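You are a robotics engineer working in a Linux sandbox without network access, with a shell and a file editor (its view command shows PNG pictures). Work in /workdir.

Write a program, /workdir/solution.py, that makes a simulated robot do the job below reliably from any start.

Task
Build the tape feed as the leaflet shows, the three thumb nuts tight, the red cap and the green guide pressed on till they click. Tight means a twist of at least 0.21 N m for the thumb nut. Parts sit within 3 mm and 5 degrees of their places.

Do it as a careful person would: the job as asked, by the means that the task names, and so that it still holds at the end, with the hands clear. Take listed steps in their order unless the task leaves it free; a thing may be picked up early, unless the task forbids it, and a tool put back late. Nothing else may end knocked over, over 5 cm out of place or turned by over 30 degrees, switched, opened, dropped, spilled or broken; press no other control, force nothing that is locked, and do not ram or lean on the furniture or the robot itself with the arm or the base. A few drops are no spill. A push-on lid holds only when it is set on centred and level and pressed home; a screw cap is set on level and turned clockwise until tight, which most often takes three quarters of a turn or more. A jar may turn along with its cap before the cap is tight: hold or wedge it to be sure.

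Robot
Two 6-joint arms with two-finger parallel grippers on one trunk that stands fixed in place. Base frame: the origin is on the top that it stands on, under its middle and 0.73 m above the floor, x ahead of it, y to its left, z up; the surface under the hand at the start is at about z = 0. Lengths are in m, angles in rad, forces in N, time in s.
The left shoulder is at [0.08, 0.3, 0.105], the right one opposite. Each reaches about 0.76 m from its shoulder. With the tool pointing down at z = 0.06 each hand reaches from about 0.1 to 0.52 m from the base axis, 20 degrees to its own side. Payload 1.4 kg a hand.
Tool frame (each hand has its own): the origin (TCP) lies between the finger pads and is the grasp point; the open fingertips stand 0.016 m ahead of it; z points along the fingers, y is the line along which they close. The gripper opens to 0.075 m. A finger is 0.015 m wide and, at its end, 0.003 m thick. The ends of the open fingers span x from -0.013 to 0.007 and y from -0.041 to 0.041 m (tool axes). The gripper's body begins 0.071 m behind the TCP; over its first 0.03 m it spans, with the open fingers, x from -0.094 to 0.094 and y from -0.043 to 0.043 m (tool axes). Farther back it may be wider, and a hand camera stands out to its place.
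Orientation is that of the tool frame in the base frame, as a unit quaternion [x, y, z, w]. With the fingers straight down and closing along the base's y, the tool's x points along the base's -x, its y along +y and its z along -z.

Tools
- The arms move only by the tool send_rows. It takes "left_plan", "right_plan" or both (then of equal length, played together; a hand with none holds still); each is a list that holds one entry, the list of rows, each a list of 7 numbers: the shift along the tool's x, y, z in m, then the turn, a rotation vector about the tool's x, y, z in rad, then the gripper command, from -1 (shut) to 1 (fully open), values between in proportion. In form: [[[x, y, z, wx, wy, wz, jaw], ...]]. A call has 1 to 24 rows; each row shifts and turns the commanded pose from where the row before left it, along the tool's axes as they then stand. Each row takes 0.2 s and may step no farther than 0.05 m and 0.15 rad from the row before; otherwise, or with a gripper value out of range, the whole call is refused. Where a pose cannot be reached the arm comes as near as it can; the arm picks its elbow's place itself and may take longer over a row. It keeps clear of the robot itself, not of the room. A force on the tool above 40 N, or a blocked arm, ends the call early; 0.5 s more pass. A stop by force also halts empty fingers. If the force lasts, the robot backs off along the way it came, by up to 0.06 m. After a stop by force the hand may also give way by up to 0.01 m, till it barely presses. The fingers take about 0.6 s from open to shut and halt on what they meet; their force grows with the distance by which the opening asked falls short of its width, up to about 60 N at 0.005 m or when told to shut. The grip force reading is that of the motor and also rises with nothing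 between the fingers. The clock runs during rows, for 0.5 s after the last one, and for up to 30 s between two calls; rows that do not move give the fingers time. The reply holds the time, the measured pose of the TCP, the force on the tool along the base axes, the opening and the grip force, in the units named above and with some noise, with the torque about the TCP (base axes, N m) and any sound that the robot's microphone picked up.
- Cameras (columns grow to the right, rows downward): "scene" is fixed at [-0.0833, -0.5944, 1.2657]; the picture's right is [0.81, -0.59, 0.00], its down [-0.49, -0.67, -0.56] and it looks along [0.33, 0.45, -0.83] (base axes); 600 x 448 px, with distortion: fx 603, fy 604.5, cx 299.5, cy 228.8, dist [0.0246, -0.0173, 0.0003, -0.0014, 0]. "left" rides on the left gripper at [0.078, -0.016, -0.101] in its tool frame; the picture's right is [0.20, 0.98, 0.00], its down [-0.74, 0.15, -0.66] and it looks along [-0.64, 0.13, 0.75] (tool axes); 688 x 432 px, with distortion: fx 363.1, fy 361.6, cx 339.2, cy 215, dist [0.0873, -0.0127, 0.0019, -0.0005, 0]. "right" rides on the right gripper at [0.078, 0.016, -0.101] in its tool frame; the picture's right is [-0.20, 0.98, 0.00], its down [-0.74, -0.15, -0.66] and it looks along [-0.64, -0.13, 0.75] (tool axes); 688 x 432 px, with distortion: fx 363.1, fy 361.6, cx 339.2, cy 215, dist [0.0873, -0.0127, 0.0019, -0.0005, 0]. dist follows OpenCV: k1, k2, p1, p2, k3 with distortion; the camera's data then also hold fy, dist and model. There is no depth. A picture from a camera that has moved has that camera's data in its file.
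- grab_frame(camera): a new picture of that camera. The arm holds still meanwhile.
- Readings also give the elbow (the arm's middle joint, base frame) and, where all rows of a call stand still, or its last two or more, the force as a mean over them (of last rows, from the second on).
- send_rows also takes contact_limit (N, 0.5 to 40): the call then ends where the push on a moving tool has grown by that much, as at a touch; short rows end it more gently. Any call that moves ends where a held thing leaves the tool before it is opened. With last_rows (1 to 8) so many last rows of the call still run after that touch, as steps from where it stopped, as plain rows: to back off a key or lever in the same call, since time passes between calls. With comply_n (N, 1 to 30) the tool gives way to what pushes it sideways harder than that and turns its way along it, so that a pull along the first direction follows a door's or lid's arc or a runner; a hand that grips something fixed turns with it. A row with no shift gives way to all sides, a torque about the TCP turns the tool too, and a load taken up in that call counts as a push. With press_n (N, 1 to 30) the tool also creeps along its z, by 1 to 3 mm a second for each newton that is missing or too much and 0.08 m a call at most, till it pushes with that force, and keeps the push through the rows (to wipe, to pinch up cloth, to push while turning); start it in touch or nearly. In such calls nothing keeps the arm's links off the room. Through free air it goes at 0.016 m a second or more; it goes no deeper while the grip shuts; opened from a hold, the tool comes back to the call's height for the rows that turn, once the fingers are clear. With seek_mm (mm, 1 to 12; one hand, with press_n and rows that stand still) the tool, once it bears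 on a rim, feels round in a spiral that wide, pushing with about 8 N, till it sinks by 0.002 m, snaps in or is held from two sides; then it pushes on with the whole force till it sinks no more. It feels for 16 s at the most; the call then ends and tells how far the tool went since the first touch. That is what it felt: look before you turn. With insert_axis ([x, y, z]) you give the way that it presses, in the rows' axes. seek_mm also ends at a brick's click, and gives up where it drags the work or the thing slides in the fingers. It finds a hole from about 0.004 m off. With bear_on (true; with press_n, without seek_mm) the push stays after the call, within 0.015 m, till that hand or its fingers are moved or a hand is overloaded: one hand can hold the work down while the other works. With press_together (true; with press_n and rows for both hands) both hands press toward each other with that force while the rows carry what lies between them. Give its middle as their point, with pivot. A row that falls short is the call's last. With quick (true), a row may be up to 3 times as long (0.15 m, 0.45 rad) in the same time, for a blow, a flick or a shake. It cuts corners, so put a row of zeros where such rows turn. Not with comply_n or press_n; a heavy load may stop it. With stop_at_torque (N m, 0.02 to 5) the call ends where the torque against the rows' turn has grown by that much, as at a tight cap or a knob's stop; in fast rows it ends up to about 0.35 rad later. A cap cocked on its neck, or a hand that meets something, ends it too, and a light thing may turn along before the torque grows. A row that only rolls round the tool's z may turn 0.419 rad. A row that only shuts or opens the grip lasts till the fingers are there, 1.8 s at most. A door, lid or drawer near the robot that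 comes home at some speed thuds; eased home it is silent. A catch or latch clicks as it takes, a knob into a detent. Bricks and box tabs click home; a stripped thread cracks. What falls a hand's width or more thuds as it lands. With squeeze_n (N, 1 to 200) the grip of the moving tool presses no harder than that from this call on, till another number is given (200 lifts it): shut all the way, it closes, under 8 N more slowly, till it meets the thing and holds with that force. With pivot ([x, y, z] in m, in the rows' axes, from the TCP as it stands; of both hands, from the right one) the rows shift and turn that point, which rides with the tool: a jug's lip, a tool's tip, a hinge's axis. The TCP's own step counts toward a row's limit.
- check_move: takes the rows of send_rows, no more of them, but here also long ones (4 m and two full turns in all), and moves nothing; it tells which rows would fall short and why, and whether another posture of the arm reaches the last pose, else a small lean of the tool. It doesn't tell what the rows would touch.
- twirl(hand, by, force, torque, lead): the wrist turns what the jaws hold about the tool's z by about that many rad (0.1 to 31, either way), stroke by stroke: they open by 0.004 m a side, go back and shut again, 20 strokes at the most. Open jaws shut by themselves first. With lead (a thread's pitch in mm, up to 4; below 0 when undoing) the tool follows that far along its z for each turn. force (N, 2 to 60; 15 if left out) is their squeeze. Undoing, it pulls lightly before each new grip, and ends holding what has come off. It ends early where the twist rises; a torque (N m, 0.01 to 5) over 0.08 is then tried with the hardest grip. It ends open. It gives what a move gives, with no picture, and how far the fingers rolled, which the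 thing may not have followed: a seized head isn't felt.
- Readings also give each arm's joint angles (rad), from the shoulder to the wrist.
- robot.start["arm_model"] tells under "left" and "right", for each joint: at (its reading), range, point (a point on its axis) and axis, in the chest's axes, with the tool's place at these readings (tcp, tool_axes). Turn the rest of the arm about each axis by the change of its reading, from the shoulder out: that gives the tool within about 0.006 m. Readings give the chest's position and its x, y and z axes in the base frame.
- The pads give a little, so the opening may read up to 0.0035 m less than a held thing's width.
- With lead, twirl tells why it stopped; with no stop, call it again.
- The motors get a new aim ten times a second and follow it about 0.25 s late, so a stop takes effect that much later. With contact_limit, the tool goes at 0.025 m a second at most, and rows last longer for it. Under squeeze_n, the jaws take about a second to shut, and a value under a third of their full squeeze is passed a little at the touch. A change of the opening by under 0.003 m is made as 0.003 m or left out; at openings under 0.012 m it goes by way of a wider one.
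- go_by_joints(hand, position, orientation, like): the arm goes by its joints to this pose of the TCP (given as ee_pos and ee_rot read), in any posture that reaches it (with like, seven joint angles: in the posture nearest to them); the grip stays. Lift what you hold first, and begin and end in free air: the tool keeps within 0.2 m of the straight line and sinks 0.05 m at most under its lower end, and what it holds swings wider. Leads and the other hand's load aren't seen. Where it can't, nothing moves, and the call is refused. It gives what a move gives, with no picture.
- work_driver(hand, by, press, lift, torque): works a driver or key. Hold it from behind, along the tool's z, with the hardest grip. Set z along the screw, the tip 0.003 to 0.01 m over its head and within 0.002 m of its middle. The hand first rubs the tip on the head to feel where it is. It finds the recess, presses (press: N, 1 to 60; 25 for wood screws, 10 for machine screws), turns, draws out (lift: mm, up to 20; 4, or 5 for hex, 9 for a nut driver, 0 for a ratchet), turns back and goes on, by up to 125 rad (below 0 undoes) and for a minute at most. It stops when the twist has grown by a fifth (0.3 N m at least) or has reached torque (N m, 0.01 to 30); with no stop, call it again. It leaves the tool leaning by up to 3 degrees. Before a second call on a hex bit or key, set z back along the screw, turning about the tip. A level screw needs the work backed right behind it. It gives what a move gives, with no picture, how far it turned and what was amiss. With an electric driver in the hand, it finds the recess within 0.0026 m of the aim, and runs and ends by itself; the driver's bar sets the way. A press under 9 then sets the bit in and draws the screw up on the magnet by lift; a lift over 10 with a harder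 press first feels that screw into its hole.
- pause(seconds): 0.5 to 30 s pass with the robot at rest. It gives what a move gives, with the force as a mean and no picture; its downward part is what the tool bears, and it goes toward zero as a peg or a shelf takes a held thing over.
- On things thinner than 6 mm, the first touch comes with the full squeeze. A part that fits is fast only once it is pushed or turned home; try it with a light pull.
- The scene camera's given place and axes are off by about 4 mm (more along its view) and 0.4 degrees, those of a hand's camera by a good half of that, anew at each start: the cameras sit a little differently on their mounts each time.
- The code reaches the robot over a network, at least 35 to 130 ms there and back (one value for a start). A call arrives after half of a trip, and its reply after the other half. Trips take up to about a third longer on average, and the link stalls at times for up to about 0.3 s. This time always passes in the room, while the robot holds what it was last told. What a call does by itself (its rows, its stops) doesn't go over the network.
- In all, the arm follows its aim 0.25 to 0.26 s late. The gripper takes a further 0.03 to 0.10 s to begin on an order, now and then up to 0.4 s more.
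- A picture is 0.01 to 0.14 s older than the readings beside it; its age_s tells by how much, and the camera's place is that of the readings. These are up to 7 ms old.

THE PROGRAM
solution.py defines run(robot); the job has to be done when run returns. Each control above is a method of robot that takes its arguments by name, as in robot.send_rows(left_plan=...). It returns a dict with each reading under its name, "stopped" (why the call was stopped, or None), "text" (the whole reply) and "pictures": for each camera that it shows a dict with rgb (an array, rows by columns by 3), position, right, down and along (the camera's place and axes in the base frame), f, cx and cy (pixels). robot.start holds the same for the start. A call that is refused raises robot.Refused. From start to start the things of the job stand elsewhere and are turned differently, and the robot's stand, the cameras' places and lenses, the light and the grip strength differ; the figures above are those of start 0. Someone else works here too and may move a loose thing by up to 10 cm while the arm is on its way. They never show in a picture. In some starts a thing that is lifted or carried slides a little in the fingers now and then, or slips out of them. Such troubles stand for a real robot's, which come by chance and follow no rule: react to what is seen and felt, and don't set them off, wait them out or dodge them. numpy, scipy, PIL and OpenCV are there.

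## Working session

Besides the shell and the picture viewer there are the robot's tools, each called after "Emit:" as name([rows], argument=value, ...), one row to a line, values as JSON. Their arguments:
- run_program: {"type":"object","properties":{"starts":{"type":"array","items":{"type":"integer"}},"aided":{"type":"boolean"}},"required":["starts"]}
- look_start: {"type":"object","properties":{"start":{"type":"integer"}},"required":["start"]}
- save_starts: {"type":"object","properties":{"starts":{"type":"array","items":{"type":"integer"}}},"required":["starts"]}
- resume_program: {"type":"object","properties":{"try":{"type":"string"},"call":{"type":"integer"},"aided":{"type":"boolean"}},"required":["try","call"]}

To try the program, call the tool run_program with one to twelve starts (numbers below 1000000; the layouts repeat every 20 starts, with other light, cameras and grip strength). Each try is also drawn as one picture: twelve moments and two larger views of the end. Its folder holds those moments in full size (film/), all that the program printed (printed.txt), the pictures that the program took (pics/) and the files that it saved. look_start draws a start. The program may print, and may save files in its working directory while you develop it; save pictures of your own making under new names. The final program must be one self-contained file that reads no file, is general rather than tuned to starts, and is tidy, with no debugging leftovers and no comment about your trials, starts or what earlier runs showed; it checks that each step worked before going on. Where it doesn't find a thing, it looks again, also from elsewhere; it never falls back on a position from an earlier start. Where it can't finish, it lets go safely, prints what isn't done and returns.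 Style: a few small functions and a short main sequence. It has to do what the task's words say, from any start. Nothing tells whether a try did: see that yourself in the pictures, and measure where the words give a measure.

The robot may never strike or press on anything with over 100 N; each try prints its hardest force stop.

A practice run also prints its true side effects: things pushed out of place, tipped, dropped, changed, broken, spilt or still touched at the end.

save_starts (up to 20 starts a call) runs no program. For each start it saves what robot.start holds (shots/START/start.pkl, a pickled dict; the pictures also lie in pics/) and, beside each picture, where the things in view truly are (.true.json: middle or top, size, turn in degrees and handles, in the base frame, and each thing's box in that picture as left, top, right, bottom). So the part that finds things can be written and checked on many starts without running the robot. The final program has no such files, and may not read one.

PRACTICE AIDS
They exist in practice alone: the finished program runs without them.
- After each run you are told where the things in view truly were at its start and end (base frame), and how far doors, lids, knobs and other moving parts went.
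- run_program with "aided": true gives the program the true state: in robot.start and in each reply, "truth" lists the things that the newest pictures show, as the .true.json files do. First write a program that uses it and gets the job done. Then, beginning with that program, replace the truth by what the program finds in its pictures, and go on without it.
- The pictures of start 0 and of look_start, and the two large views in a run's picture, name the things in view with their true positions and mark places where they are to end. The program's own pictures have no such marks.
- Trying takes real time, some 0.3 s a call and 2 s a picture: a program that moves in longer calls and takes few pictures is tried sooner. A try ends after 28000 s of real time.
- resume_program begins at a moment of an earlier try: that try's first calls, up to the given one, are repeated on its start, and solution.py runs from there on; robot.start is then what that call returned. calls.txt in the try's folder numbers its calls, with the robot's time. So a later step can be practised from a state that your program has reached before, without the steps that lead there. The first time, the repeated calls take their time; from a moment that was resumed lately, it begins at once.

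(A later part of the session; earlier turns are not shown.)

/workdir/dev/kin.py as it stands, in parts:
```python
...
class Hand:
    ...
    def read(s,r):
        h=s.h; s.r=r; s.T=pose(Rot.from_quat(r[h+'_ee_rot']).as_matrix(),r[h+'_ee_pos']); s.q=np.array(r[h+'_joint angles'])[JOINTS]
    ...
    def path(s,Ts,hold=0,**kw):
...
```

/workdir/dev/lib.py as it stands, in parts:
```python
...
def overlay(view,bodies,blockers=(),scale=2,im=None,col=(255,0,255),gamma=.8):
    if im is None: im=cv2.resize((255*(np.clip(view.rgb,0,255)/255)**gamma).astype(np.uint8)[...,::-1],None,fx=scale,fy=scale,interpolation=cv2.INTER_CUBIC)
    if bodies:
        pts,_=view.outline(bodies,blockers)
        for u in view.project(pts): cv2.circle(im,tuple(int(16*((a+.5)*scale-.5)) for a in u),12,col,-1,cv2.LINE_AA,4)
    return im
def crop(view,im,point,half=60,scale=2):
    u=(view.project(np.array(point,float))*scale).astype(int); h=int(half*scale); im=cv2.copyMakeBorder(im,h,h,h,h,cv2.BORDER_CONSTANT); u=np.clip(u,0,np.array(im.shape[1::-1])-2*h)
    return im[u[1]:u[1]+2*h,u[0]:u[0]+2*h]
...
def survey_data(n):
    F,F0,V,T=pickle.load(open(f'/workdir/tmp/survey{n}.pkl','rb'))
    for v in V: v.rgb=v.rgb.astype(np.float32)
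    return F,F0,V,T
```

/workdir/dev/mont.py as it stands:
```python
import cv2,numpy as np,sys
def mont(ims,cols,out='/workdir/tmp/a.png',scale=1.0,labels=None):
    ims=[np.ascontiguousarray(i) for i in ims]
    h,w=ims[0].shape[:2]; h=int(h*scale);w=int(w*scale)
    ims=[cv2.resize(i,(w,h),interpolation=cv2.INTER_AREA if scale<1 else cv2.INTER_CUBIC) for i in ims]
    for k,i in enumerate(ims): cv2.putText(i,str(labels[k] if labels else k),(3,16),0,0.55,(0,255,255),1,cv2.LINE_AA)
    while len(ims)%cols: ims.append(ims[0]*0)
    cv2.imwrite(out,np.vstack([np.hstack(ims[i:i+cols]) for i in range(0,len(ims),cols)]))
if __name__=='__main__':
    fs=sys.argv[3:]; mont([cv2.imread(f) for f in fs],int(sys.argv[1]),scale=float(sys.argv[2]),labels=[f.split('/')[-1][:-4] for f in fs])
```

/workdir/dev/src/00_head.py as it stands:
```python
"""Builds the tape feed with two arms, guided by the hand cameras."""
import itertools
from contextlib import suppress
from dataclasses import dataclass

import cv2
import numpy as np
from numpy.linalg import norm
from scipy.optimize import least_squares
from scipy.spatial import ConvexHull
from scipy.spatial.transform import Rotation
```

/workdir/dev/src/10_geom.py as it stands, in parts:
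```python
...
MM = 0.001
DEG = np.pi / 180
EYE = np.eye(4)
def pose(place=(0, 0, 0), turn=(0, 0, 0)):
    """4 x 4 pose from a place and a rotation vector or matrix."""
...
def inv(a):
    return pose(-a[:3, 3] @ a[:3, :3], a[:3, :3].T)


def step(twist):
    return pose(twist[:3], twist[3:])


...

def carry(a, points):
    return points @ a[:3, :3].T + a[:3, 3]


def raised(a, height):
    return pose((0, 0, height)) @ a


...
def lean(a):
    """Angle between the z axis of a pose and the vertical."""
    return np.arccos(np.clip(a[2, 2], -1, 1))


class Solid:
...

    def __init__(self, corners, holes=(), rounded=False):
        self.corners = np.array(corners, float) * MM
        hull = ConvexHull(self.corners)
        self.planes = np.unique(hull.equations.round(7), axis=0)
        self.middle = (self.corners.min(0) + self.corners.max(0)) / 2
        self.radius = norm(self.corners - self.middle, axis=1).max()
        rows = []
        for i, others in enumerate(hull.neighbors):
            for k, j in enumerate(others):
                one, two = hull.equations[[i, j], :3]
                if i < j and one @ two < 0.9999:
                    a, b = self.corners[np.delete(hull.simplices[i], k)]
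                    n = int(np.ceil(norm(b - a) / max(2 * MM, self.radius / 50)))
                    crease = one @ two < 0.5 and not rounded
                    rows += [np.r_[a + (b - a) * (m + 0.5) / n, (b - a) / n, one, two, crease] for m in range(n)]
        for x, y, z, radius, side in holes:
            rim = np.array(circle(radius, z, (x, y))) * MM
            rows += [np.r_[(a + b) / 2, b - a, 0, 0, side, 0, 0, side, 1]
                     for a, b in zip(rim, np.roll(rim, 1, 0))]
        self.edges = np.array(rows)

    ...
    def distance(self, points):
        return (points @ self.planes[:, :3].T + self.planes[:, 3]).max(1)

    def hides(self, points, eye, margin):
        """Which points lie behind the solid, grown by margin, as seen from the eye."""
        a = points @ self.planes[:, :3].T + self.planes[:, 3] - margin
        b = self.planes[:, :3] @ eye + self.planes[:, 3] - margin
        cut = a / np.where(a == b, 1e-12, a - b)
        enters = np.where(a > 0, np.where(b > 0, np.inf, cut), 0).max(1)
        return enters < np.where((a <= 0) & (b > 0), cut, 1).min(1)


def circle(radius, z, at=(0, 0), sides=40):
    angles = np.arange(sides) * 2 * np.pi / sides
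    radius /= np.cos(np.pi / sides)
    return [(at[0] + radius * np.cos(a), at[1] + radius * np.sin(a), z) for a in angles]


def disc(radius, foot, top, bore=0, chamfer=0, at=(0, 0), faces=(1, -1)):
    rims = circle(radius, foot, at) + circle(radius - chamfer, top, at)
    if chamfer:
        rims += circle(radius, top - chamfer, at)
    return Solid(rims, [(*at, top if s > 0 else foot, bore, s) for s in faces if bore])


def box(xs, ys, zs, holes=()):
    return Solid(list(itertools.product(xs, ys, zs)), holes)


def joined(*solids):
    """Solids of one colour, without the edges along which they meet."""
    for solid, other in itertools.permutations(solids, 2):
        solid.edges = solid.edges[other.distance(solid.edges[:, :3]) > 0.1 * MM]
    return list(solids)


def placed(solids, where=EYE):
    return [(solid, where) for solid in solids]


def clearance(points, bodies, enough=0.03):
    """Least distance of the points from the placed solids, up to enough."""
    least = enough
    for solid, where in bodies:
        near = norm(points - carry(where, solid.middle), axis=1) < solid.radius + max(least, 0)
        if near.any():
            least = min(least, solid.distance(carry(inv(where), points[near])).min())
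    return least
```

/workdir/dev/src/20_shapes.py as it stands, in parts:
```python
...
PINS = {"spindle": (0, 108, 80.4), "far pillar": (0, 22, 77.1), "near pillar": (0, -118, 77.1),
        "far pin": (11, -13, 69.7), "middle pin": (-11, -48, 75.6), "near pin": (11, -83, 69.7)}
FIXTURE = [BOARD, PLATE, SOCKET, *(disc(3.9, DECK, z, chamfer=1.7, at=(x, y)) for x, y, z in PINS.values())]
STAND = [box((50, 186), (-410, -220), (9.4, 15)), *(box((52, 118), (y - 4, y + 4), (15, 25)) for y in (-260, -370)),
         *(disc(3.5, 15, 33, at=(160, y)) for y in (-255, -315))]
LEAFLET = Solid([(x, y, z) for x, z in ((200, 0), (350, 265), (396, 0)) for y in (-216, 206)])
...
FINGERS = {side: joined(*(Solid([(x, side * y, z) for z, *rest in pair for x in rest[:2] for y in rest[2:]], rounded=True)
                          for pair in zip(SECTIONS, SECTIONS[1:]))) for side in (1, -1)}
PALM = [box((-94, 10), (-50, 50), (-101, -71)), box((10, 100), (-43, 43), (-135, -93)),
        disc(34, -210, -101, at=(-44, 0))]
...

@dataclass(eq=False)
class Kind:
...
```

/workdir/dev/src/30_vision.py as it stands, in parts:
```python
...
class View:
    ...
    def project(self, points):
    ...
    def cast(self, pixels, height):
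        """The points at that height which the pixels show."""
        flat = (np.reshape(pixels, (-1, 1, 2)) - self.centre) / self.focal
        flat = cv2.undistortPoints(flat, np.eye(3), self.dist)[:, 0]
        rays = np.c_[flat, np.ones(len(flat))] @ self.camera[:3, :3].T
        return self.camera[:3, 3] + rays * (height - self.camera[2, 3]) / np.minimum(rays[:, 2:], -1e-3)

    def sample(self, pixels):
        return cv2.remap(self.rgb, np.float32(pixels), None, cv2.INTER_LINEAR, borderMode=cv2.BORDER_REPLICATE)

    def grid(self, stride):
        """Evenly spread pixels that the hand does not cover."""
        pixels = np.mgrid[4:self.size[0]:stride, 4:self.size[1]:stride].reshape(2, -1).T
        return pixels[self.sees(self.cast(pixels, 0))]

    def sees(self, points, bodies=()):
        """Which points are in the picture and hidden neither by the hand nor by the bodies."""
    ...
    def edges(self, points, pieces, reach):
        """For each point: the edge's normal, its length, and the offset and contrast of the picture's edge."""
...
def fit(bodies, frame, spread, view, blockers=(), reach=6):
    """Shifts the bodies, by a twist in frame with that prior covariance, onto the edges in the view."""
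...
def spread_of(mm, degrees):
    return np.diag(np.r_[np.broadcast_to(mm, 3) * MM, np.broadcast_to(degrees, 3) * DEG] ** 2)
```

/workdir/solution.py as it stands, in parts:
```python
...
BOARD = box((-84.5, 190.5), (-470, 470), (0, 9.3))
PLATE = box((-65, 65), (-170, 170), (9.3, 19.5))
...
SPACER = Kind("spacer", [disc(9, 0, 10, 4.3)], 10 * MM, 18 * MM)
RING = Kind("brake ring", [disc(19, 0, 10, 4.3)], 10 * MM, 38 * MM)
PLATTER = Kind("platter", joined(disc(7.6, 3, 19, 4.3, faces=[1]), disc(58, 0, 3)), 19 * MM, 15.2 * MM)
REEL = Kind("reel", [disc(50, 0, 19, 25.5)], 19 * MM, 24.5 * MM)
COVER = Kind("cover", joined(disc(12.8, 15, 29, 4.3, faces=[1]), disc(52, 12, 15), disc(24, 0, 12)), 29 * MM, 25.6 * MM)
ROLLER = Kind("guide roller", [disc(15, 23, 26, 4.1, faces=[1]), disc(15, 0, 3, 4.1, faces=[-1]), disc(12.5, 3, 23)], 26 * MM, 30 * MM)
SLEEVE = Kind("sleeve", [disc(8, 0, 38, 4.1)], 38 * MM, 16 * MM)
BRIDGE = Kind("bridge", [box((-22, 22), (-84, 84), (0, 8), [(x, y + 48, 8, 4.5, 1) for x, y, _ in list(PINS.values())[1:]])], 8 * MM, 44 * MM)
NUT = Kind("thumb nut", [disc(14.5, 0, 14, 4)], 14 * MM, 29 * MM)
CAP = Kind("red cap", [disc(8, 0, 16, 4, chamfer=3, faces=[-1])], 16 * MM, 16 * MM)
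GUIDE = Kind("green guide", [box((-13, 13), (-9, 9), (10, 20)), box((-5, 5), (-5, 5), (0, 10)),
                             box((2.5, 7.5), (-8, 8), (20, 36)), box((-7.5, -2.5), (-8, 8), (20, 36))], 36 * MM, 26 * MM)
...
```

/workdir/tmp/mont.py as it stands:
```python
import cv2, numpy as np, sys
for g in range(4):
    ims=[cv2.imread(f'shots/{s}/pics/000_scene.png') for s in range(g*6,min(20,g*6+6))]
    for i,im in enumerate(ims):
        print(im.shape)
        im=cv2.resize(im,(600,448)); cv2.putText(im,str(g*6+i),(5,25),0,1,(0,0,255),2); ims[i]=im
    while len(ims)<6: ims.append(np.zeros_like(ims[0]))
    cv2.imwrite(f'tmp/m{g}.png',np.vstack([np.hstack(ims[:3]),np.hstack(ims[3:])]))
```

```bash
cd /workdir/dev; python3 -c "import matplotlib; print(matplotlib.__version__)"; cat > t7.py <<'E'
from lib import *
K={'brake ring':RING,'reel platter':PLATTER,'small tape reel':REEL,'reel cover':COVER,'brass spacer':SPACER,'guide roller':ROLLER,'rubber roller':ROLLER,'pillar sleeve':SLEEVE,'roller bridge':BRIDGE,'thumb nut':NUT,'oil cap':CAP,'tape guide':GUIDE}
rng=np.random.default_rng(0); S={}
def add(name,n,i,c): S.setdefault(name,[]).append(np.c_[c,np.full(len(c),n),np.full(len(c),i)])
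for n in range(20,40):
    F,F0,V,T=survey_data(n); B=[]
    for t in T:
        k=K[t['name']]; t['P']=pose(t['c']-(0,0,k.height/2)); B+=placed(k.solids,t['P'])
    for i,v in enumerate(V):
        g=v.grid(12); P=v.cast(g,.009); c=v.sample(g[None])[0]
        far=np.array([norm(P[:,:2]-t['c'][:2],axis=1)>max(t['size'])*.5+.02 for t in T]).all(0)&v.sees(P,placed([LEAFLET]))
        bd=BOARD.distance(P*(1,1,0)+(0,0,.005)); pl=PLATE.distance(P*(1,1,0)+(0,0,.015))
        add('wood',n,i,c[far&(bd<-.004)&(pl>.015)]); add('table',n,i,c[far&(bd>.01)&(bd<.06)]); add('plate',n,i,c[far&(pl<-.005)&(np.abs(P[:,0])<.04)&(np.abs(P[:,0])>.03)])
        for t in T:
            k=K[t['name']]
            if t['tilt']>3 and k is not GUIDE: continue
            a=rng.uniform(0,6.3,60); u=rng.uniform(0,1,60)
            if k is GUIDE: pts=t['c']+np.c_[np.cos(a)*u*.004,np.sin(a)*u*.004,0*a+.008]; vis=v.sees(pts)
            else:
                r0,r1,z={RING:(7,16,10),PLATTER:(15,54,3),REEL:(31,47,19),COVER:(20,49,15),SPACER:(6,7.5,10),ROLLER:(7,13,26),SLEEVE:(0,3,25),BRIDGE:(0,5,8),NUT:(7,12,14),CAP:(0,4,16)}[k]
                r=r0+(r1-r0)*u; pts=carry(t['P'],np.c_[r*np.cos(a),r*np.sin(a),0*a+z]*MM); vis=v.sees(pts,B if k is not SLEEVE else ())
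            if vis.any(): add(t['name'],n,i,v.sample(v.project(pts[vis])[None])[0])
S={k:np.vstack(v) for k,v in S.items()}; pickle.dump(S,open('../tmp/colours.pkl','wb'))
for k,s in S.items():
    c=np.log(s[:,:3]+3); f=np.c_[c[:,0]-c[:,1],c[:,2]-c[:,1],c.mean(1)]
    print('%-16s %5d'%(k,len(s)),*[np.percentile(f[:,j],[2,16,50,84,98]) for j in range(3)])
E
python3 t7.py
```

```text
wood             41342 [0.09 0.11 0.13 0.15 0.18] [-0.29 -0.27 -0.25 -0.23 -0.2 ] [4.76 4.98 5.14 5.32 5.49]
table            50845 [-0.27 -0.25 -0.23 -0.21 -0.02] [-0.19 -0.17 -0.15 -0.13 -0.03] [4.37 4.57 4.72 4.86 5.15]
plate             4243 [-0.11 -0.09 -0.07 -0.05 -0.02] [0.03 0.05 0.07 0.09 0.11] [4.38 4.55 4.67 4.84 5.05]
reel platter      2531 [-0.06 -0.04 -0.03 -0.02  0.03] [0.02 0.04 0.06 0.08 0.11] [5.23 5.34 5.48 5.66 5.77]
small tape reel   1306 [-0.01  0.    0.01  0.02  0.04] [-0.09 -0.08 -0.07 -0.05 -0.03] [5.17 5.32 5.42 5.53 5.69]
reel cover        1697 [-0.52 -0.48 -0.45 -0.41 -0.38] [0.43 0.45 0.47 0.49 0.52] [4.42 4.55 4.66 4.78 4.9 ]
thumb nut         7286 [0.11 0.21 0.23 0.26 0.31] [-1.14 -1.05 -1.01 -0.95 -0.26] [4.02 4.61 4.78 4.92 5.33]
brake ring        2102 [0.38 0.43 0.45 0.47 0.5 ] [-0.41 -0.38 -0.35 -0.33 -0.3 ] [4.11 4.28 4.4  4.53 4.71]
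brass spacer      8406 [0.02 0.18 0.23 0.26 0.4 ] [-1.65 -1.   -0.93 -0.62 -0.22] [3.39 4.6  4.77 4.92 5.16]
rubber roller     2154 [-0.08 -0.01  0.02  0.05  0.06] [-0.08 -0.05 -0.04 -0.01  0.01] [5.26 5.38 5.59 5.76 5.9 ]
guide roller      4597 [-0.03  0.01  0.02  0.04  0.06] [-0.07 -0.05 -0.04 -0.01  0.01] [5.2  5.43 5.6  5.75 5.9 ]
pillar sleeve     4854 [-0.09 -0.03  0.    0.07  0.27] [-0.29 -0.04  0.03  0.07  0.1 ] [1.26 2.46 4.03 4.38 4.69]
roller bridge     2210 [-0.06 -0.04 -0.01  0.    0.02] [0.03 0.05 0.07 0.1  0.12] [5.15 5.29 5.45 5.65 5.92]
oil cap            672 [0.54 0.87 0.98 1.07 1.1 ] [-0.06 -0.04 -0.02  0.01  0.02] [4.58 4.62 4.68 4.8  5.12]
tape guide         701 [-0.55 -0.5  -0.46 -0.39 -0.33] [-0.47 -0.38 -0.34 -0.28 -0.19] [3.88 4.52 4.73 5.   5.15]Traceback (most recent call last):
  File "<string>", line 1, in <module>
    import matplotlib; print(matplotlib.__version__)
    ^^^^^^^^^^^^^^^^^
ModuleNotFoundError: No module named 'matplotlib'
```

```bash
cd /workdir; python3 - <<'E'
import cv2,sys,glob; sys.path.insert(0,'dev')
from lib import *
K={'small tape reel':60,'rubber roller':25,'thumb nut':25,'oil cap':18,'tape guide':28,'guide roller':25,'pillar sleeve':28,'reel platter':70}
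ims=[];lab=[]
for n in range(20,40):
    F,F0,V,T=survey_data(n)
    for t in T:
        if t['name'] in K and (t['tilt']>3 and (t['name']!='tape guide' or abs(t['tilt']-90)>2)):
            c=t['c']; ok=[v for v in V if v.sees(c+np.array([[.012,0,0],[-.012,0,0],[0,.012,0],[0,-.012,0]])).all()]
            if not ok: print('unseen',n,t['name']); continue
            v=min(ok,key=lambda v:norm(v.project(c)-v.centre)); im=crop(v,overlay(v,[],scale=3),c,K[t['name']]*1.4,3)
            ims.append(cv2.resize(im,(200,200))); lab.append('%d %s %d'%(n-20,t['name'].split()[-1],t['tilt'])); print(lab[-1],c*1000,end='; ')
mont(ims,8,labels=lab)
E
```

```text
0 roller 90 [ 146. -499.   14.]; 0 sleeve 90 [-111. -298.    7.]; 1 reel 10 [ 40. 474.  18.]; unseen 23 small tape reel
4 roller 19 [-102. -204.   17.]; 5 roller 90 [-112. -389.   14.]; 5 nut 13 [-95. 393.   9.]; 6 nut 4 [  50. -212.   16.]; 6 nut 49 [-91. 410.  12.]; 7 cap 90 [-130. -460.    8.]; 7 reel 9 [-15. 480.  17.]; unseen 28 small tape reel
9 roller 90 [-114. -427.   14.]; 9 nut 13 [-96. 443.   9.]; 10 reel 9 [113. 480.  17.]; 10 roller 22 [  -4. -484.   18.]; 10 roller 25 [ -96. -293.   18.]; 10 nut 46 [-55. 477.  12.]; 11 platter 9 [-87. 260.  18.]; 13 roller 24 [ -97. -244.   18.]; 14 nut 4 [ 161. -211.   16.]; 14 cap 135 [ 126. -505.    9.]; 15 sleeve 90 [-116. -314.    7.]; 16 roller 90 [ -62. -496.   14.]; 16 roller 22 [ -98. -199.   18.]; 18 platter 7 [-98. 331.  17.]; 18 roller 19 [-101. -104.   17.]; 18 cap 88 [ 238. -265.    8.]; 19 reel 9 [ 23. 481.  17.]; 
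```

View /workdir/tmp/a.png

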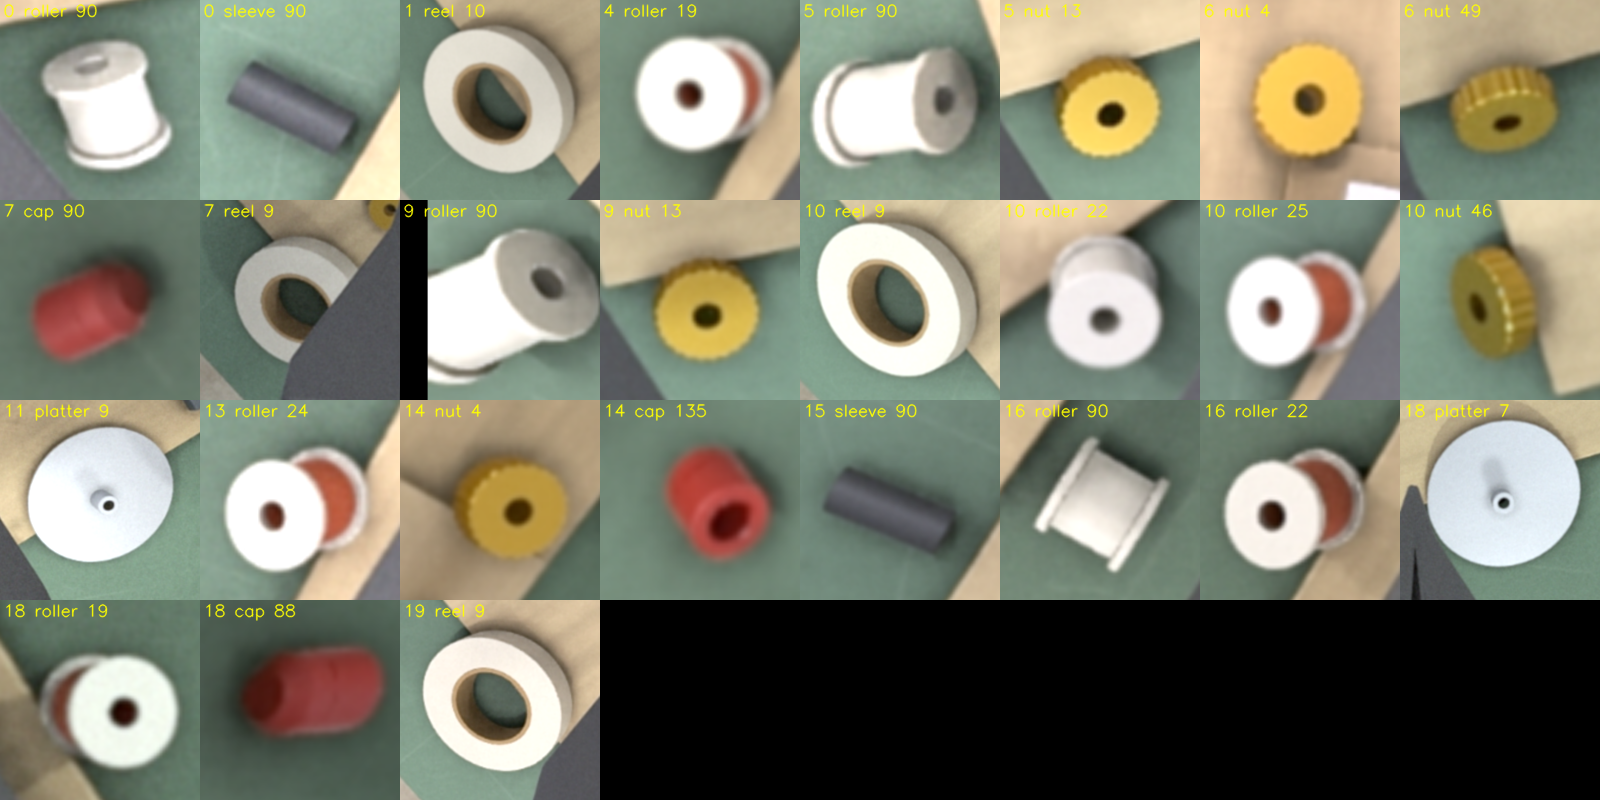

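```bash
cd /workdir/dev; python3 - <<'E'
p='src/10_geom.py'; s=open(p).read()
s=s[:s.index('def clearance')]+'''class Terrain:
    """Height map, in cells of 1 mm, of some bodies and of another terrain under them."""
    HALF = np.array([500, 750])

    def __init__(self, bodies, under=None):
        self.maps = {0: under.maps[0].copy() if under else np.zeros(2 * self.HALF, np.float32)}
        for solid, where in bodies:
            corners = self.cells(carry(where, solid.corners))
            window = tuple(slice(a, b + 1) for a, b in zip(corners.min(0), corners.max(0)))
            points = (np.moveaxis(np.mgrid[window], 0, -1) - self.HALF) * MM
            planes = solid.planes @ inv(where)
            up = planes[:, 2] > -1e-6
            levels = -(points @ planes[:, :2].T + planes[:, 3]) / np.where(up, np.maximum(planes[:, 2], 1e-6), planes[:, 2])
            top, foot = levels[..., up].min(2), levels[..., ~up].max(2)
            solid_there = (top > foot) & (norm(carry(inv(where), np.dstack([points, top]))[..., :2], axis=2) >= solid.bore)
            self.maps[0][window] = np.maximum(self.maps[0][window], top * solid_there)

    def cells(self, points):
        return np.clip(np.rint(points[..., :2] / MM).astype(int) + self.HALF, 0, 2 * self.HALF - 1)

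    def height(self, points, margin=0):
        """The greatest height within margin mm of each point."""
        if margin not in self.maps:
            self.maps[margin] = cv2.dilate(self.maps[0], cv2.getStructuringElement(cv2.MORPH_ELLIPSE, (2 * margin + 1,) * 2))
        cells = self.cells(points)
        return self.maps[margin][cells[..., 0], cells[..., 1]]

    def headroom(self, points, margin=0):
        """How far the points may sink before they touch."""
        return (points[:, 2] - self.height(points, margin)).min()


'''
s=s.replace('''    def __init__(self, corners, holes=(), rounded=False):
        self.corners = np.array(corners, float) * MM
''','''    def __init__(self, corners, holes=(), rounded=False, bore=0):
        self.corners, self.bore = np.array(corners, float) * MM, bore * MM
''')
s=s.replace("for s in faces if bore])","for s in faces if bore], bore=bore)")
s=s.replace('''    def hides(self''','''    def skin(self, spacing):
        """Points all over the surface."""
        low, high = self.corners.min(0), self.corners.max(0)
        grid = np.array(list(itertools.product(*(np.arange(a, b + spacing, spacing) for a, b in zip(low, high)))))
        sides = grid @ self.planes[:, :3].T + self.planes[:, 3]
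        grid = (grid - sides.max(1)[:, None] * self.planes[sides.argmax(1), :3])[np.abs(sides.max(1)) < spacing / 2]
        points = np.vstack([self.corners, self.edges[:, :3], grid[self.distance(grid) < 1e-6]])
        return points[np.unique(np.rint(points / spacing * 1.5), axis=0, return_index=True)[1]]

    def hides(self''')
open(p,'w').write(s)

p='src/20_shapes.py'; s=open(p).read()
s=s[:s.index('@dataclass')]+'''def spins(count, tilt=0.0, span=2 * np.pi):
    return [pose(turn=(0, 0, yaw)) @ pose(turn=(tilt, 0, 0)) for yaw in np.arange(count) * span / count]


@dataclass(eq=False)
class Kind:
    """A sort of part. Its solids stand on z = 0; a part's pose is that of its middle."""
    name: str
    solids: list
    paints: tuple       # its colours, the main one first
    rests: list         # the attitudes in which it can lie on level ground
    alike: list         # turns that leave it the same
    width: float        # between the fingers, in mm
    pinch: tuple        # y and z of the point between the pads, in mm

    def __post_init__(self):
        self.height = max(solid.corners[:, 2].max() for solid in self.solids)
        self.foot = pose((0, 0, -self.height / 2))
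        self.skin = carry(self.foot, np.vstack([solid.skin(max(3 * MM, solid.radius / 12)) for solid in self.solids]))
        self.radius = norm(self.skin, axis=1).max()


UPRIGHT, UPENDED, LYING = [EYE], spins(1, np.pi), spins(12, np.pi / 2)
ROUND = spins(24)
ROD = dict(rests=UPRIGHT + LYING[:6], alike=ROUND + spins(24, np.pi))
ROLLER_SOLIDS = [disc(15, 24, 26, 4.2, faces=[1]), disc(15, 0, 2, 4.2, faces=[-1]), disc(12.1, 2, 24)]
ROLLER_SOLIDS[2].edges = joined(*map(deepcopy, ROLLER_SOLIDS))[2].edges

SPACER = Kind("spacer", [disc(8.8, 0, 10, 4.2)], ("brass",), **ROD, width=18, pinch=(0, 8))
RING = Kind("brake ring", [disc(18.9, 0, 10, 4.2)], ("brown",), **ROD, width=38, pinch=(0, 8))
PLATTER = Kind("platter", joined(disc(7.8, 3, 19, 4.2, faces=[1]), disc(57.8, 0, 3)), ("light",), UPRIGHT, ROUND, 16, (0, 12))
REEL = Kind("reel", [disc(50, 0, 19, 25.9)], ("light",), UPRIGHT, ROD["alike"], 24, (38, 13))
COVER = Kind("cover", joined(disc(12.9, 15, 29, 4.2, faces=[1]), disc(52, 12.5, 15), disc(24, 0, 12.5)), ("blue",),
             UPRIGHT, ROUND, 26, (0, 23.5))
ROLLER = Kind("guide roller", ROLLER_SOLIDS, ("light",), **ROD, width=30, pinch=(0, 23))
RUBBER = Kind("rubber roller", ROLLER_SOLIDS, ("light", "rust"), **ROD, width=30, pinch=(0, 23))
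SLEEVE = Kind("sleeve", [disc(7.8, 0, 38, 4.2)], ("black",), **ROD, width=16, pinch=(0, 30))
BRIDGE = Kind("bridge", [box((-22, 22), (-84, 84), (0, 8), [(x, y + 48, 8, 4.5, 1) for x, y, _ in list(PINS.values())[1:]])],
              ("light",), spins(24), UPRIGHT, 44, (0, 7.5))
NUT = Kind("thumb nut", joined(disc(14.4, 5, 14, 3.9, faces=[1]), disc(9, 0, 5, 3.9, faces=[-1])), ("brass",),
           UPRIGHT + UPENDED, ROUND, 29, (0, 11))
CAP = Kind("red cap", [disc(7.8, 0, 16, 4, chamfer=3, faces=[-1])], ("red",),
           UPRIGHT + UPENDED + LYING + spins(12, 0.75 * np.pi), ROUND, 16, (0, 9))
GUIDE = Kind("green guide", [box((-13, 13), (-9, 9), (10, 20)), box((-5, 5), (-5, 5), (0, 10)),
                             box((2.5, 7.5), (-8, 8), (20, 36)), box((-7.5, -2.5), (-8, 8), (20, 36))], ("green",),
             spins(18, np.pi / 2), spins(2), 26, (0, 17))
KINDS = [PLATTER, BRIDGE, REEL, RUBBER, ROLLER, COVER, RING, NUT, SPACER, CAP, GUIDE, SLEEVE]


@dataclass(eq=False)
class Part:
    kind: Kind
    pose: np.ndarray
    score: float = 0

    @property
    def bodies(self):
        return placed(self.kind.solids, self.pose @ self.kind.foot)

    @property
    def place(self):
        return self.pose[:3, 3]


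'''
open(p,'w').write(s)
p='src/00_head.py'; s=open(p).read()
s=s.replace("from dataclasses","from copy import deepcopy\nfrom dataclasses")
open(p,'w').write(s)
E
cat > t8.py <<'E'
from lib import *
# colour of rubber barrel / reel core / platter etc; close-ups of nut, guide, cap
S=[]
for n in range(20,40):
    F,F0,V,T=survey_data(n)
    for t in T:
        if t['name']=='rubber roller':
            for v in V:
                if v.sees(t['c'][None])[0]:
                    u=v.project(t['c']); g=u+np.mgrid[-20:21,-20:21].reshape(2,-1).T; c=np.log(v.sample(g[None])[0]+3); f=np.c_[c[:,0]-c[:,1],c[:,2]-c[:,1],c.mean(1)]
                    S.append(f[f[:,0]>.35])
S=np.vstack(S); print(len(S),*[np.percentile(S[:,j],[2,16,50,84,98]) for j in range(3)])
t=time.time(); G=Terrain(placed(FIXTURE+STAND+[LEAFLET])); print(time.time()-t); t=time.time(); G.height(np.zeros((1,3)),9); print(time.time()-t)
print([(k.name,len(k.skin)) for k in KINDS],[len(s.skin(.003)) for s in FINGERS[1]],[len(s.skin(.008)) for s in PALM])
E
python3 t8.py; ls ../runs/006_start0/pics | tail -30 | tr '\n' ' '
```

```text
13672 [0.37 0.5  0.78 0.87 1.24] [-0.56 -0.43 -0.36 -0.22 -0.14] [2.26 3.47 4.19 4.47 4.78]
0.08528327941894531
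0.041769981384277344
[('platter', 1377), ('bridge', 440), ('reel', 1551), ('rubber roller', 977), ('guide roller', 977), ('cover', 2310), ('brake ring', 539), ('thumb nut', 562), ('spacer', 224), ('red cap', 260), ('green guide', 626), ('sleeve', 425)] [26, 226, 934, 654, 1162] [538, 580, 951]
063_right.json 063_right.png 065_right.json 065_right.png 068_right.json 068_right.png 070_right.json 070_right.png 073_right.json 073_right.png 075_right.json 075_right.png 078_right.json 078_right.png 080_right.json 080_right.png 083_right.json 083_right.png 085_right.json 085_right.png 088_left.json 088_left.png 091_left.json 091_left.png 093_left.json 093_left.png 095_left.json 095_left.png 097_left.json 097_left.png 
```

```bash
cd /workdir/dev; cat > src/55_parts.py <<'E'


# Colours as log(red / green), log(blue / green) and log brightness against the wood.
PAINTS = {"wood": (0.13, -0.25, 0), "table": (-0.23, -0.15, -0.42), "plate": (-0.07, 0.07, -0.47),
          "light": (0, 0, 0.3), "black": (0, 0.03, -1.0), "blue": (-0.45, 0.47, -0.5), "brass": (0.23, -0.95, -0.4),
          "brown": (0.45, -0.35, -0.75), "rust": (0.8, -0.36, -0.8), "red": (0.98, -0.02, -0.5), "green": (-0.46, -0.34, -0.4)}
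GROUND = Terrain(placed([BOARD, PLATE, *STAND[:3]]))


class Sight:
    """The paint at every few pixels of a view, where neither the hand nor the given bodies are in the way."""

    def __init__(self, view, bodies, stride=3):
        self.view, self.stride = view, stride
        self.pixels = np.mgrid[4:view.size[1] - 4:stride, 4:view.size[0] - 4:stride][::-1].transpose(1, 2, 0)
        self.points = view.cast(self.pixels, -5 * MM).reshape(*self.pixels.shape[:2], 3)
        self.open = (np.abs(self.points[..., :2] - (0.05, 0)) < (0.27, 0.6)).all(2)
        self.open[self.open] = view.sees(self.points[self.open], bodies)
        logs = np.log(view.sample(self.pixels) + 3)
        table = np.array(list(PAINTS.values()))
        width = 0.07 + 0.12 * norm(table[:, :2], axis=1)
        misfit = (norm(logs[..., None, ::2] - logs[..., None, 1:2] - table[:, :2], axis=3) / width) ** 2
        hue = misfit.argmin(2)
        level = logs.mean(2) - np.median(np.r_[(logs.mean(2) - table[hue, 2])[self.open & (hue < 2)], 5.14])
        misfit += ((np.clip(level, -1.1, 0.3)[..., None] - table[:, 2]) / 0.25) ** 2 + 4 * np.log(width)
        misfit[..., 2] += 2 * (GROUND.height(view.cast(self.pixels, DECK * MM), 4) < 0.02).reshape(hue.shape)
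        self.paint = np.array(list(PAINTS))[misfit.argmin(2)]

    def covered(self, part, points, margin=0):
        eye = self.view.camera[:3, 3]
        back = inv(part.bodies[0][1])
        points, eye = carry(back, points), carry(back, eye)
        return np.any([solid.hides(points, eye, margin) for solid in part.kind.solids], axis=0)

    def around(self, part, scale=1.3):
        """Index of some hundred samples round the part."""
        size = scale * part.kind.radius * self.view.focal[0] / max(norm(part.place - self.view.camera[:3, 3]), 0.05)
        middle, size = (self.view.project(part.place)[::-1] - 4) / self.stride, 1.25 * size / self.stride
        return tuple(slice(max(int(m - size), 0), max(int(m + size) + 2, 0), int(size / 14) + 1) for m in middle)

    def compare(self, part):
        """How well the part's silhouette and paint agree, how much of it shows, and the shift from one to the other."""
        window = self.around(part)
        free = self.open[window]
        points, paint = self.points[window][free], self.paint[window][free]
        shape = self.covered(part, points) if len(points) else free[free]
        near = norm(np.cross(part.place - self.view.camera[:3, 3], unit(points - self.view.camera[:3, 3])), axis=1)
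        blob = np.isin(paint, part.kind.paints) & (near < 1.25 * part.kind.radius)
        if not shape.any() or not blob.any():
            return 0, np.zeros(3)
        shift = (points[blob].mean(0) - points[shape].mean(0)) * (1 - part.place[2] / self.view.camera[2, 3])
        return (shape & blob).sum() / (shape | blob).sum(), shift

    def strike(self, part):
        """Leaves the part's silhouette out from now on."""
        window = tuple(slice(s.start, s.stop) for s in self.around(part))
        free = self.open[window]
        if free.any():
            free[free.copy()] = ~self.covered(part, self.points[window][free], 1.2 * MM)


def rest(part):
    """Lowers or lifts the part onto the ground."""
    skin = part.kind.skin @ part.pose[:3, :3].T
    part.pose = raised(part.pose, (GROUND.height(part.place + 0.8 * skin) - part.place[2] - skin[:, 2]).max())
    return part


def downhill(place, radius):
    """Direction of the step in the ground near a place, or None."""
    offsets = np.array(circle(radius, 0))
    heights = GROUND.height(place + offsets)
    return unit((heights.mean() - heights) @ offsets) if np.ptp(heights) > MM else None


def refine(sight, part, blockers, reach=5):
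    """The part fitted to the edges in the sight, with a score."""
    part = Part(part.kind, part.pose)
    level = min(norm(part.pose[2, :3] - turn[2, :3]) for turn in part.kind.rests) < 0.03
    spread = spread_of((3, 3, 0.7), (0.5, 0.5, 10)) if level else spread_of((3, 3, 2), 8)
    frame = pose(part.place)
    match = fit(part.bodies, frame, spread, sight.view, blockers, reach)
    part.pose = frame @ step(match.shift) @ inv(frame) @ part.pose
    shown = sight.view.sees(carry(part.pose, part.kind.skin[::5]), blockers).mean()
    part.iou, part.support, part.shown = sight.compare(part)[0], match.support, shown
    part.score = sight.compare(part)[0] * (0.4 + 0.6 * match.support) * (0.6 + 0.4 * shown) + 0.02 * level
    return part


def guesses(sight, kind, pixel):
    """Poses of a kind near a pixel, rated by their silhouettes."""
    def slid(part, steps):
        for _ in range(steps):
            part.score, shift = sight.compare(rest(part))
            part.pose = pose(shift) @ part.pose
        return part

    place = sight.view.cast(pixel, 0.01 + kind.height / 2)[0]
    first = slid(Part(kind, pose(place) @ kind.rests[0]), 4)
    if first.score < (0.12 if len(kind.rests) > 7 else 0.3):
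        return []
    down = downhill(first.place, kind.radius)
    tips = [EYE] if down is None else [pose(turn=np.cross((0, 0, 1), down) * angle)
                                      for angle in np.arange(0, 1, 0.25) * min(1, 0.02 / kind.radius) ** 1.2]
    turns = [tip @ turn for tip in tips for turn in (kind.rests if tip is tips[0] or kind is GUIDE else kind.rests[:1])]
    return [slid(Part(kind, pose(first.place) @ turn), 3) for turn in turns]


def detect(sight, kinds, blockers):
    """The parts of these kinds that the sight shows."""
    found = []
    for paint in dict.fromkeys(kind.paints[0] for kind in kinds):
        tried = np.zeros(sight.open.shape, np.uint8)
        for _ in range(12):
            mask = cv2.morphologyEx(np.uint8(sight.paint == paint), cv2.MORPH_CLOSE, np.ones((3, 3))) * sight.open
            depth = cv2.distanceTransform(mask, cv2.DIST_L2, 3) * (tried == 0)
            seed = np.unravel_index(depth.argmax(), depth.shape)
            if depth[seed] < 1.9:
                break
            cv2.circle(tried, tuple(map(int, seed[::-1])), int(2 * depth[seed] + 2), 1, -1)
            rated = [part for kind in kinds if kind.paints[0] == paint for part in guesses(sight, kind, sight.pixels[seed])]
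            rated = sorted((part for part in rated if part.score > 0.4), key=lambda part: -part.score)[:6]
            best = max((refine(sight, part, blockers) for part in rated), key=lambda part: part.score, default=None)
            if best and best.score > 0.35:
                found.append(best)
                sight.strike(best)
    return found
E
python3 - <<'E'
p='src/10_geom.py'; s=open(p).read()
s=s.replace('def carry(','''def unit(vectors):
    return vectors / (norm(vectors, axis=-1, keepdims=True) + 1e-12)


def carry(''')
open(p,'w').write(s)
E
cat > t9.py <<'E'
from lib import *
N={'brake ring':RING,'reel platter':PLATTER,'small tape reel':REEL,'reel cover':COVER,'brass spacer':SPACER,'guide roller':ROLLER,'rubber roller':RUBBER,'pillar sleeve':SLEEVE,'roller bridge':BRIDGE,'thumb nut':NUT,'oil cap':CAP,'tape guide':GUIDE}
COL={'wood':(120,170,210),'table':(90,120,80),'plate':(110,100,90),'light':(255,255,255),'black':(0,0,0),'blue':(255,100,0),'brass':(0,220,255),'brown':(30,60,120),'rust':(0,110,255),'red':(0,0,255),'green':(0,255,0)}
n=int(sys.argv[1]); F,F0,V,T=survey_data(n); ims=[]
B=placed([LEAFLET,*FIXTURE[2:]])
for i,v in enumerate(V):
    t0=time.time(); s=Sight(v,B); t1=time.time()
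    im=np.zeros((*s.paint.shape,3),np.uint8)
    for k,c in COL.items(): im[s.paint==k]=c
    im[~s.open]//=3
    found=detect(s,KINDS,B); print('view',i,'%.2f %.2f'%(t1-t0,time.time()-t1))
    for p in found:
        t=min(T,key=lambda t:norm(t['c']-p.place)); d=(p.place-t['c'])*1000
        print('   %-14s %.2f iou %.2f sup %.2f shown %.2f'%(p.kind.name,p.score,p.iou,p.support,p.shown),'tilt %.0f'%(lean(p.pose)/DEG),*((d.round(1),t['tilt'],'' if N[t['name']] is p.kind else 'WRONG '+t['name']) if norm(d)<15 else ('NO TRUTH',(p.place*1000).round())))
    ims.append(im)
mont(ims,4,scale=2)
E
python3 t9.py 20
```

```text
view 0 0.05 1.42
   platter        0.87 iou 0.99 sup 0.93 shown 0.75 tilt 0 [ 0.1 -1.7  0.1] 0 
   reel           0.41 iou 0.59 sup 0.60 shown 0.79 tilt 1 [ 0.4 -0.7  3.4] 0 
view 1 0.05 1.26
   platter        0.97 iou 0.96 sup 0.97 shown 1.00 tilt 0 [-0.4 -0.  -0.2] 0 
   rubber roller  0.38 iou 0.62 sup 0.32 shown 1.00 tilt 90 NO TRUTH [ 61. 419.  24.]
   reel           0.38 iou 0.55 sup 0.56 shown 0.82 tilt 10 [0.6 3.4 2.4] 0 
   cover          0.70 iou 0.96 sup 1.00 shown 0.27 tilt 0 [-0.1 -0.3 -0.1] 0 
   thumb nut      0.97 iou 0.97 sup 0.95 shown 1.00 tilt 0 [0.1 0.1 0.3] 0 
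view 2 0.04 0.43
   platter        0.71 iou 0.94 sup 1.00 shown 0.33 tilt 0 [-0.7 -0.1 -0.1] 0 
   cover          0.99 iou 0.97 sup 1.00 shown 1.00 tilt 0 [ 0.  -0.1 -0.3] 0 
   brake ring     0.89 iou 0.90 sup 0.95 shown 1.00 tilt 0 [-0.  -0.3  0.5] 0 
   thumb nut      0.95 iou 0.96 sup 0.95 shown 1.00 tilt 0 [0.1 0.2 0.3] 0 
view 3 0.05 0.49
   cover          0.63 iou 1.00 sup 0.94 shown 0.06 tilt 0 [-3.1 -3.3 -0.2] 0 
   brake ring     0.95 iou 0.94 sup 0.98 shown 1.00 tilt 0 [-2.1 -1.8  0.3] 0 
   spacer         0.58 iou 0.79 sup 0.82 shown 0.47 tilt 0 [-2.   1.   0.4] 0 
   spacer         0.82 iou 0.83 sup 0.94 shown 1.00 tilt 0 [-2.6 -1.1  0.3] 0 
view 4 0.04 0.59
   thumb nut      0.74 iou 0.93 sup 0.63 shown 1.00 tilt 0 [-3.9 -0.7  0.3] 0 
   thumb nut      0.73 iou 0.90 sup 0.64 shown 1.00 tilt 0 [-6.4 -1.9  0.4] 0 
   spacer         0.84 iou 0.86 sup 0.93 shown 1.00 tilt 0 [-3.9 -2.2  0.3] 0 
view 5 0.05 1.61
   bridge         0.44 iou 0.71 sup 0.48 shown 0.62 tilt 0 [-7.3  0.4  0.2] 0 
   rubber roller  0.83 iou 0.88 sup 0.90 shown 1.00 tilt 1 [ 0.5  0.8 -0. ] 0 WRONG guide roller
   rubber roller  0.60 iou 0.74 sup 0.64 shown 1.00 tilt 0 [-3.   3.9  0.2] 0 
   thumb nut      0.82 iou 0.94 sup 0.77 shown 0.97 tilt 0 [-6.6 -1.9  0.4] 0 
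   spacer         0.90 iou 0.95 sup 0.89 shown 1.00 tilt 0 [-6.7  1.4  0.3] 0 
   sleeve         0.73 iou 0.88 sup 0.72 shown 0.93 tilt 90 [  2.   -1.2 -11.3] 0 
view 6 0.03 0.29
   brake ring     0.38 iou 0.77 sup 0.52 shown 0.21 tilt 30 NO TRUTH [ -68. -472.   16.]
view 7 0.04 0.44
   red cap        0.69 iou 0.67 sup 1.00 shown 1.00 tilt 0 NO TRUTH [  -9. -434.   17.]
   green guide    0.52 iou 0.86 sup 0.85 shown 0.14 tilt 51 NO TRUTH [  42. -457.   25.]
view 8 0.04 0.71
   rubber roller  0.45 iou 0.84 sup 0.40 shown 0.49 tilt 90 NO TRUTH [  77. -386.   30.]
   rubber roller  0.84 iou 0.98 sup 0.73 shown 1.00 tilt 90 [0.7 0.1 1. ] 90 WRONG guide roller
   brake ring     0.46 iou 0.93 sup 0.51 shown 0.17 tilt 90 NO TRUTH [  69. -369.   44.]
   red cap        0.71 iou 0.69 sup 1.00 shown 1.00 tilt 0 NO TRUTH [ -10. -431.   17.]
   green guide    0.81 iou 0.88 sup 0.88 shown 1.00 tilt 93 NO TRUTH [  45. -454.   21.]
view 9 0.04 1.73
   rubber roller  0.78 iou 0.86 sup 0.82 shown 0.99 tilt 90 [ 0.7 -0.4  1. ] 90 WRONG guide roller
   rubber roller  0.84 iou 0.85 sup 0.95 shown 1.00 tilt 0 [ 0.3 -0.4  0.2] 0 
   rubber roller  0.46 iou 0.80 sup 0.91 shown 0.03 tilt 14 [-4.2 -0.2 -0.3] 0 WRONG guide roller
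   bridge         0.83 iou 0.93 sup 1.00 shown 0.69 tilt 0 [ 0.4 -0.5  0.2] 0 
   red cap        0.73 iou 0.71 sup 0.98 shown 1.00 tilt 0 NO TRUTH [ -10. -432.   17.]
   sleeve         0.74 iou 0.80 sup 0.84 shown 1.00 tilt 90 [-1.  -0.1  0.8] 90 
view 10 0.04 0.94
   bridge         0.65 iou 0.87 sup 0.81 shown 0.55 tilt 0 [ 1.1 -3.4  0.2] 0 
   rubber roller  0.80 iou 0.82 sup 0.96 shown 1.00 tilt 1 [-0.3 -3.6  0.7] 0 WRONG guide roller
   brake ring     0.35 iou 0.53 sup 0.48 shown 0.76 tilt 90 NO TRUTH [  55. -287.   34.]
   spacer         0.86 iou 0.87 sup 0.93 shown 1.00 tilt 0 [ 0.5 -3.3  0.4] 0 
   sleeve         0.85 iou 0.89 sup 0.89 shown 1.00 tilt 90 [-1.1 -4.   0.9] 90 
   sleeve         0.91 iou 0.92 sup 0.95 shown 1.00 tilt 0 [ 1.1 -3.3  0. ] 0 
view 11 0.06 1.13
   rubber roller  0.89 iou 0.90 sup 0.97 shown 0.95 tilt 0 [-0.4 -1.2  0.5] 0 WRONG guide roller
   thumb nut      0.89 iou 0.96 sup 0.98 shown 0.79 tilt 0 [-0.2  0.3  0.4] 0 
   thumb nut      1.00 iou 0.98 sup 1.00 shown 1.00 tilt 0 [0.5 0.5 0.3] 0 
   spacer         0.96 iou 0.95 sup 0.99 shown 1.00 tilt 0 [0.3 0.7 0.4] 0 
   spacer         0.99 iou 0.98 sup 0.98 shown 1.00 tilt 0 [ 1.3 -0.2  0.4] 0 
   sleeve         0.88 iou 0.87 sup 0.98 shown 1.00 tilt 90 [-1.2 -2.8  0.9] 90 
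```

View /workdir/tmp/a.png

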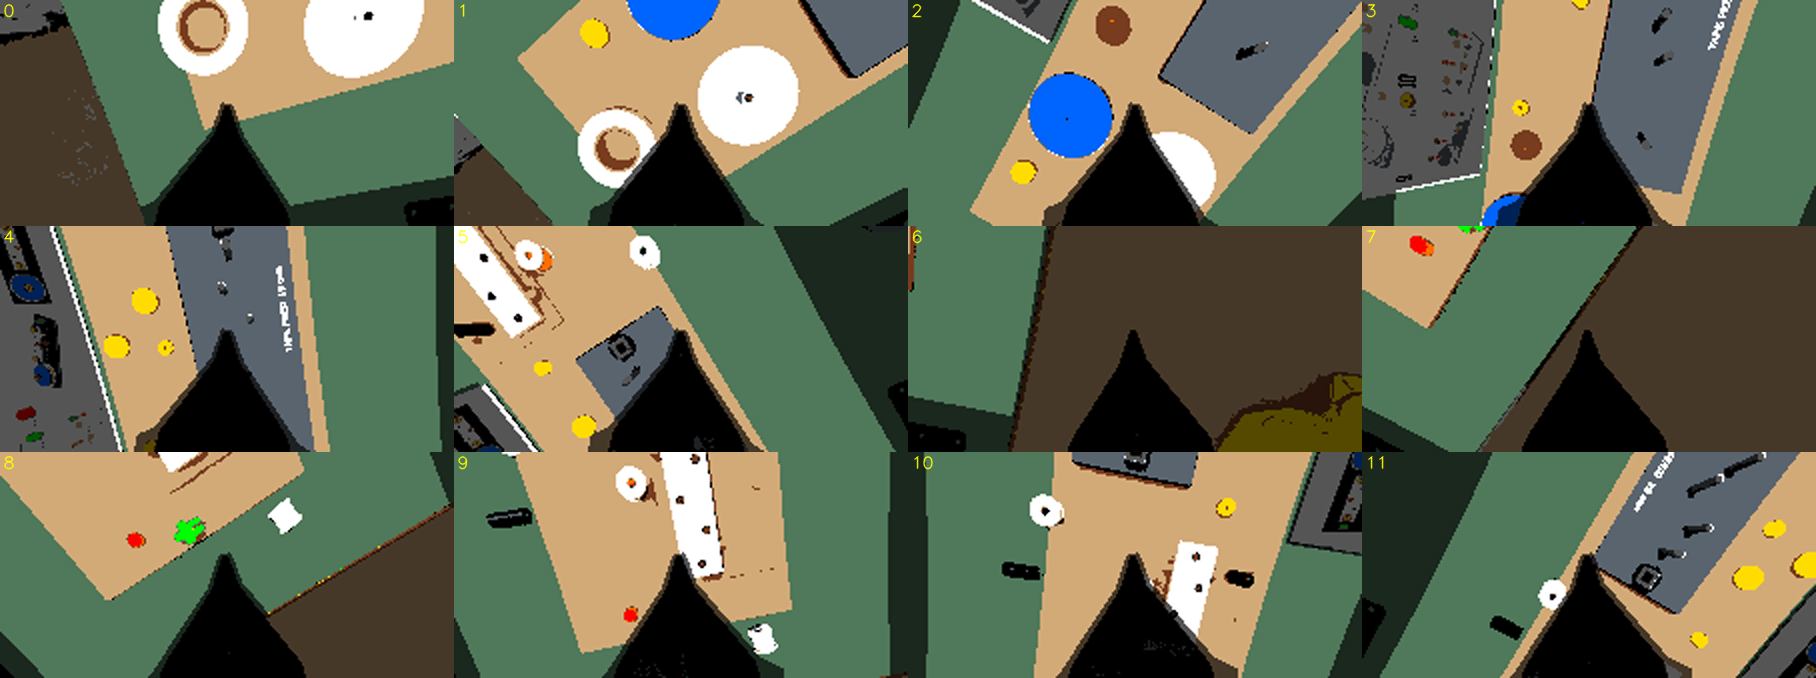

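```bash
cd /workdir/dev; cat > t10.py <<'E'
from lib import *
n=int(sys.argv[1]); F,F0,V,T=survey_data(n)
mont([overlay(V[int(i)],placed(FIXTURE),scale=1.4)[:490] for i in sys.argv[2:]],2)
E
python3 t10.py 20 3 4 5 10
```

```text
(no output)
```

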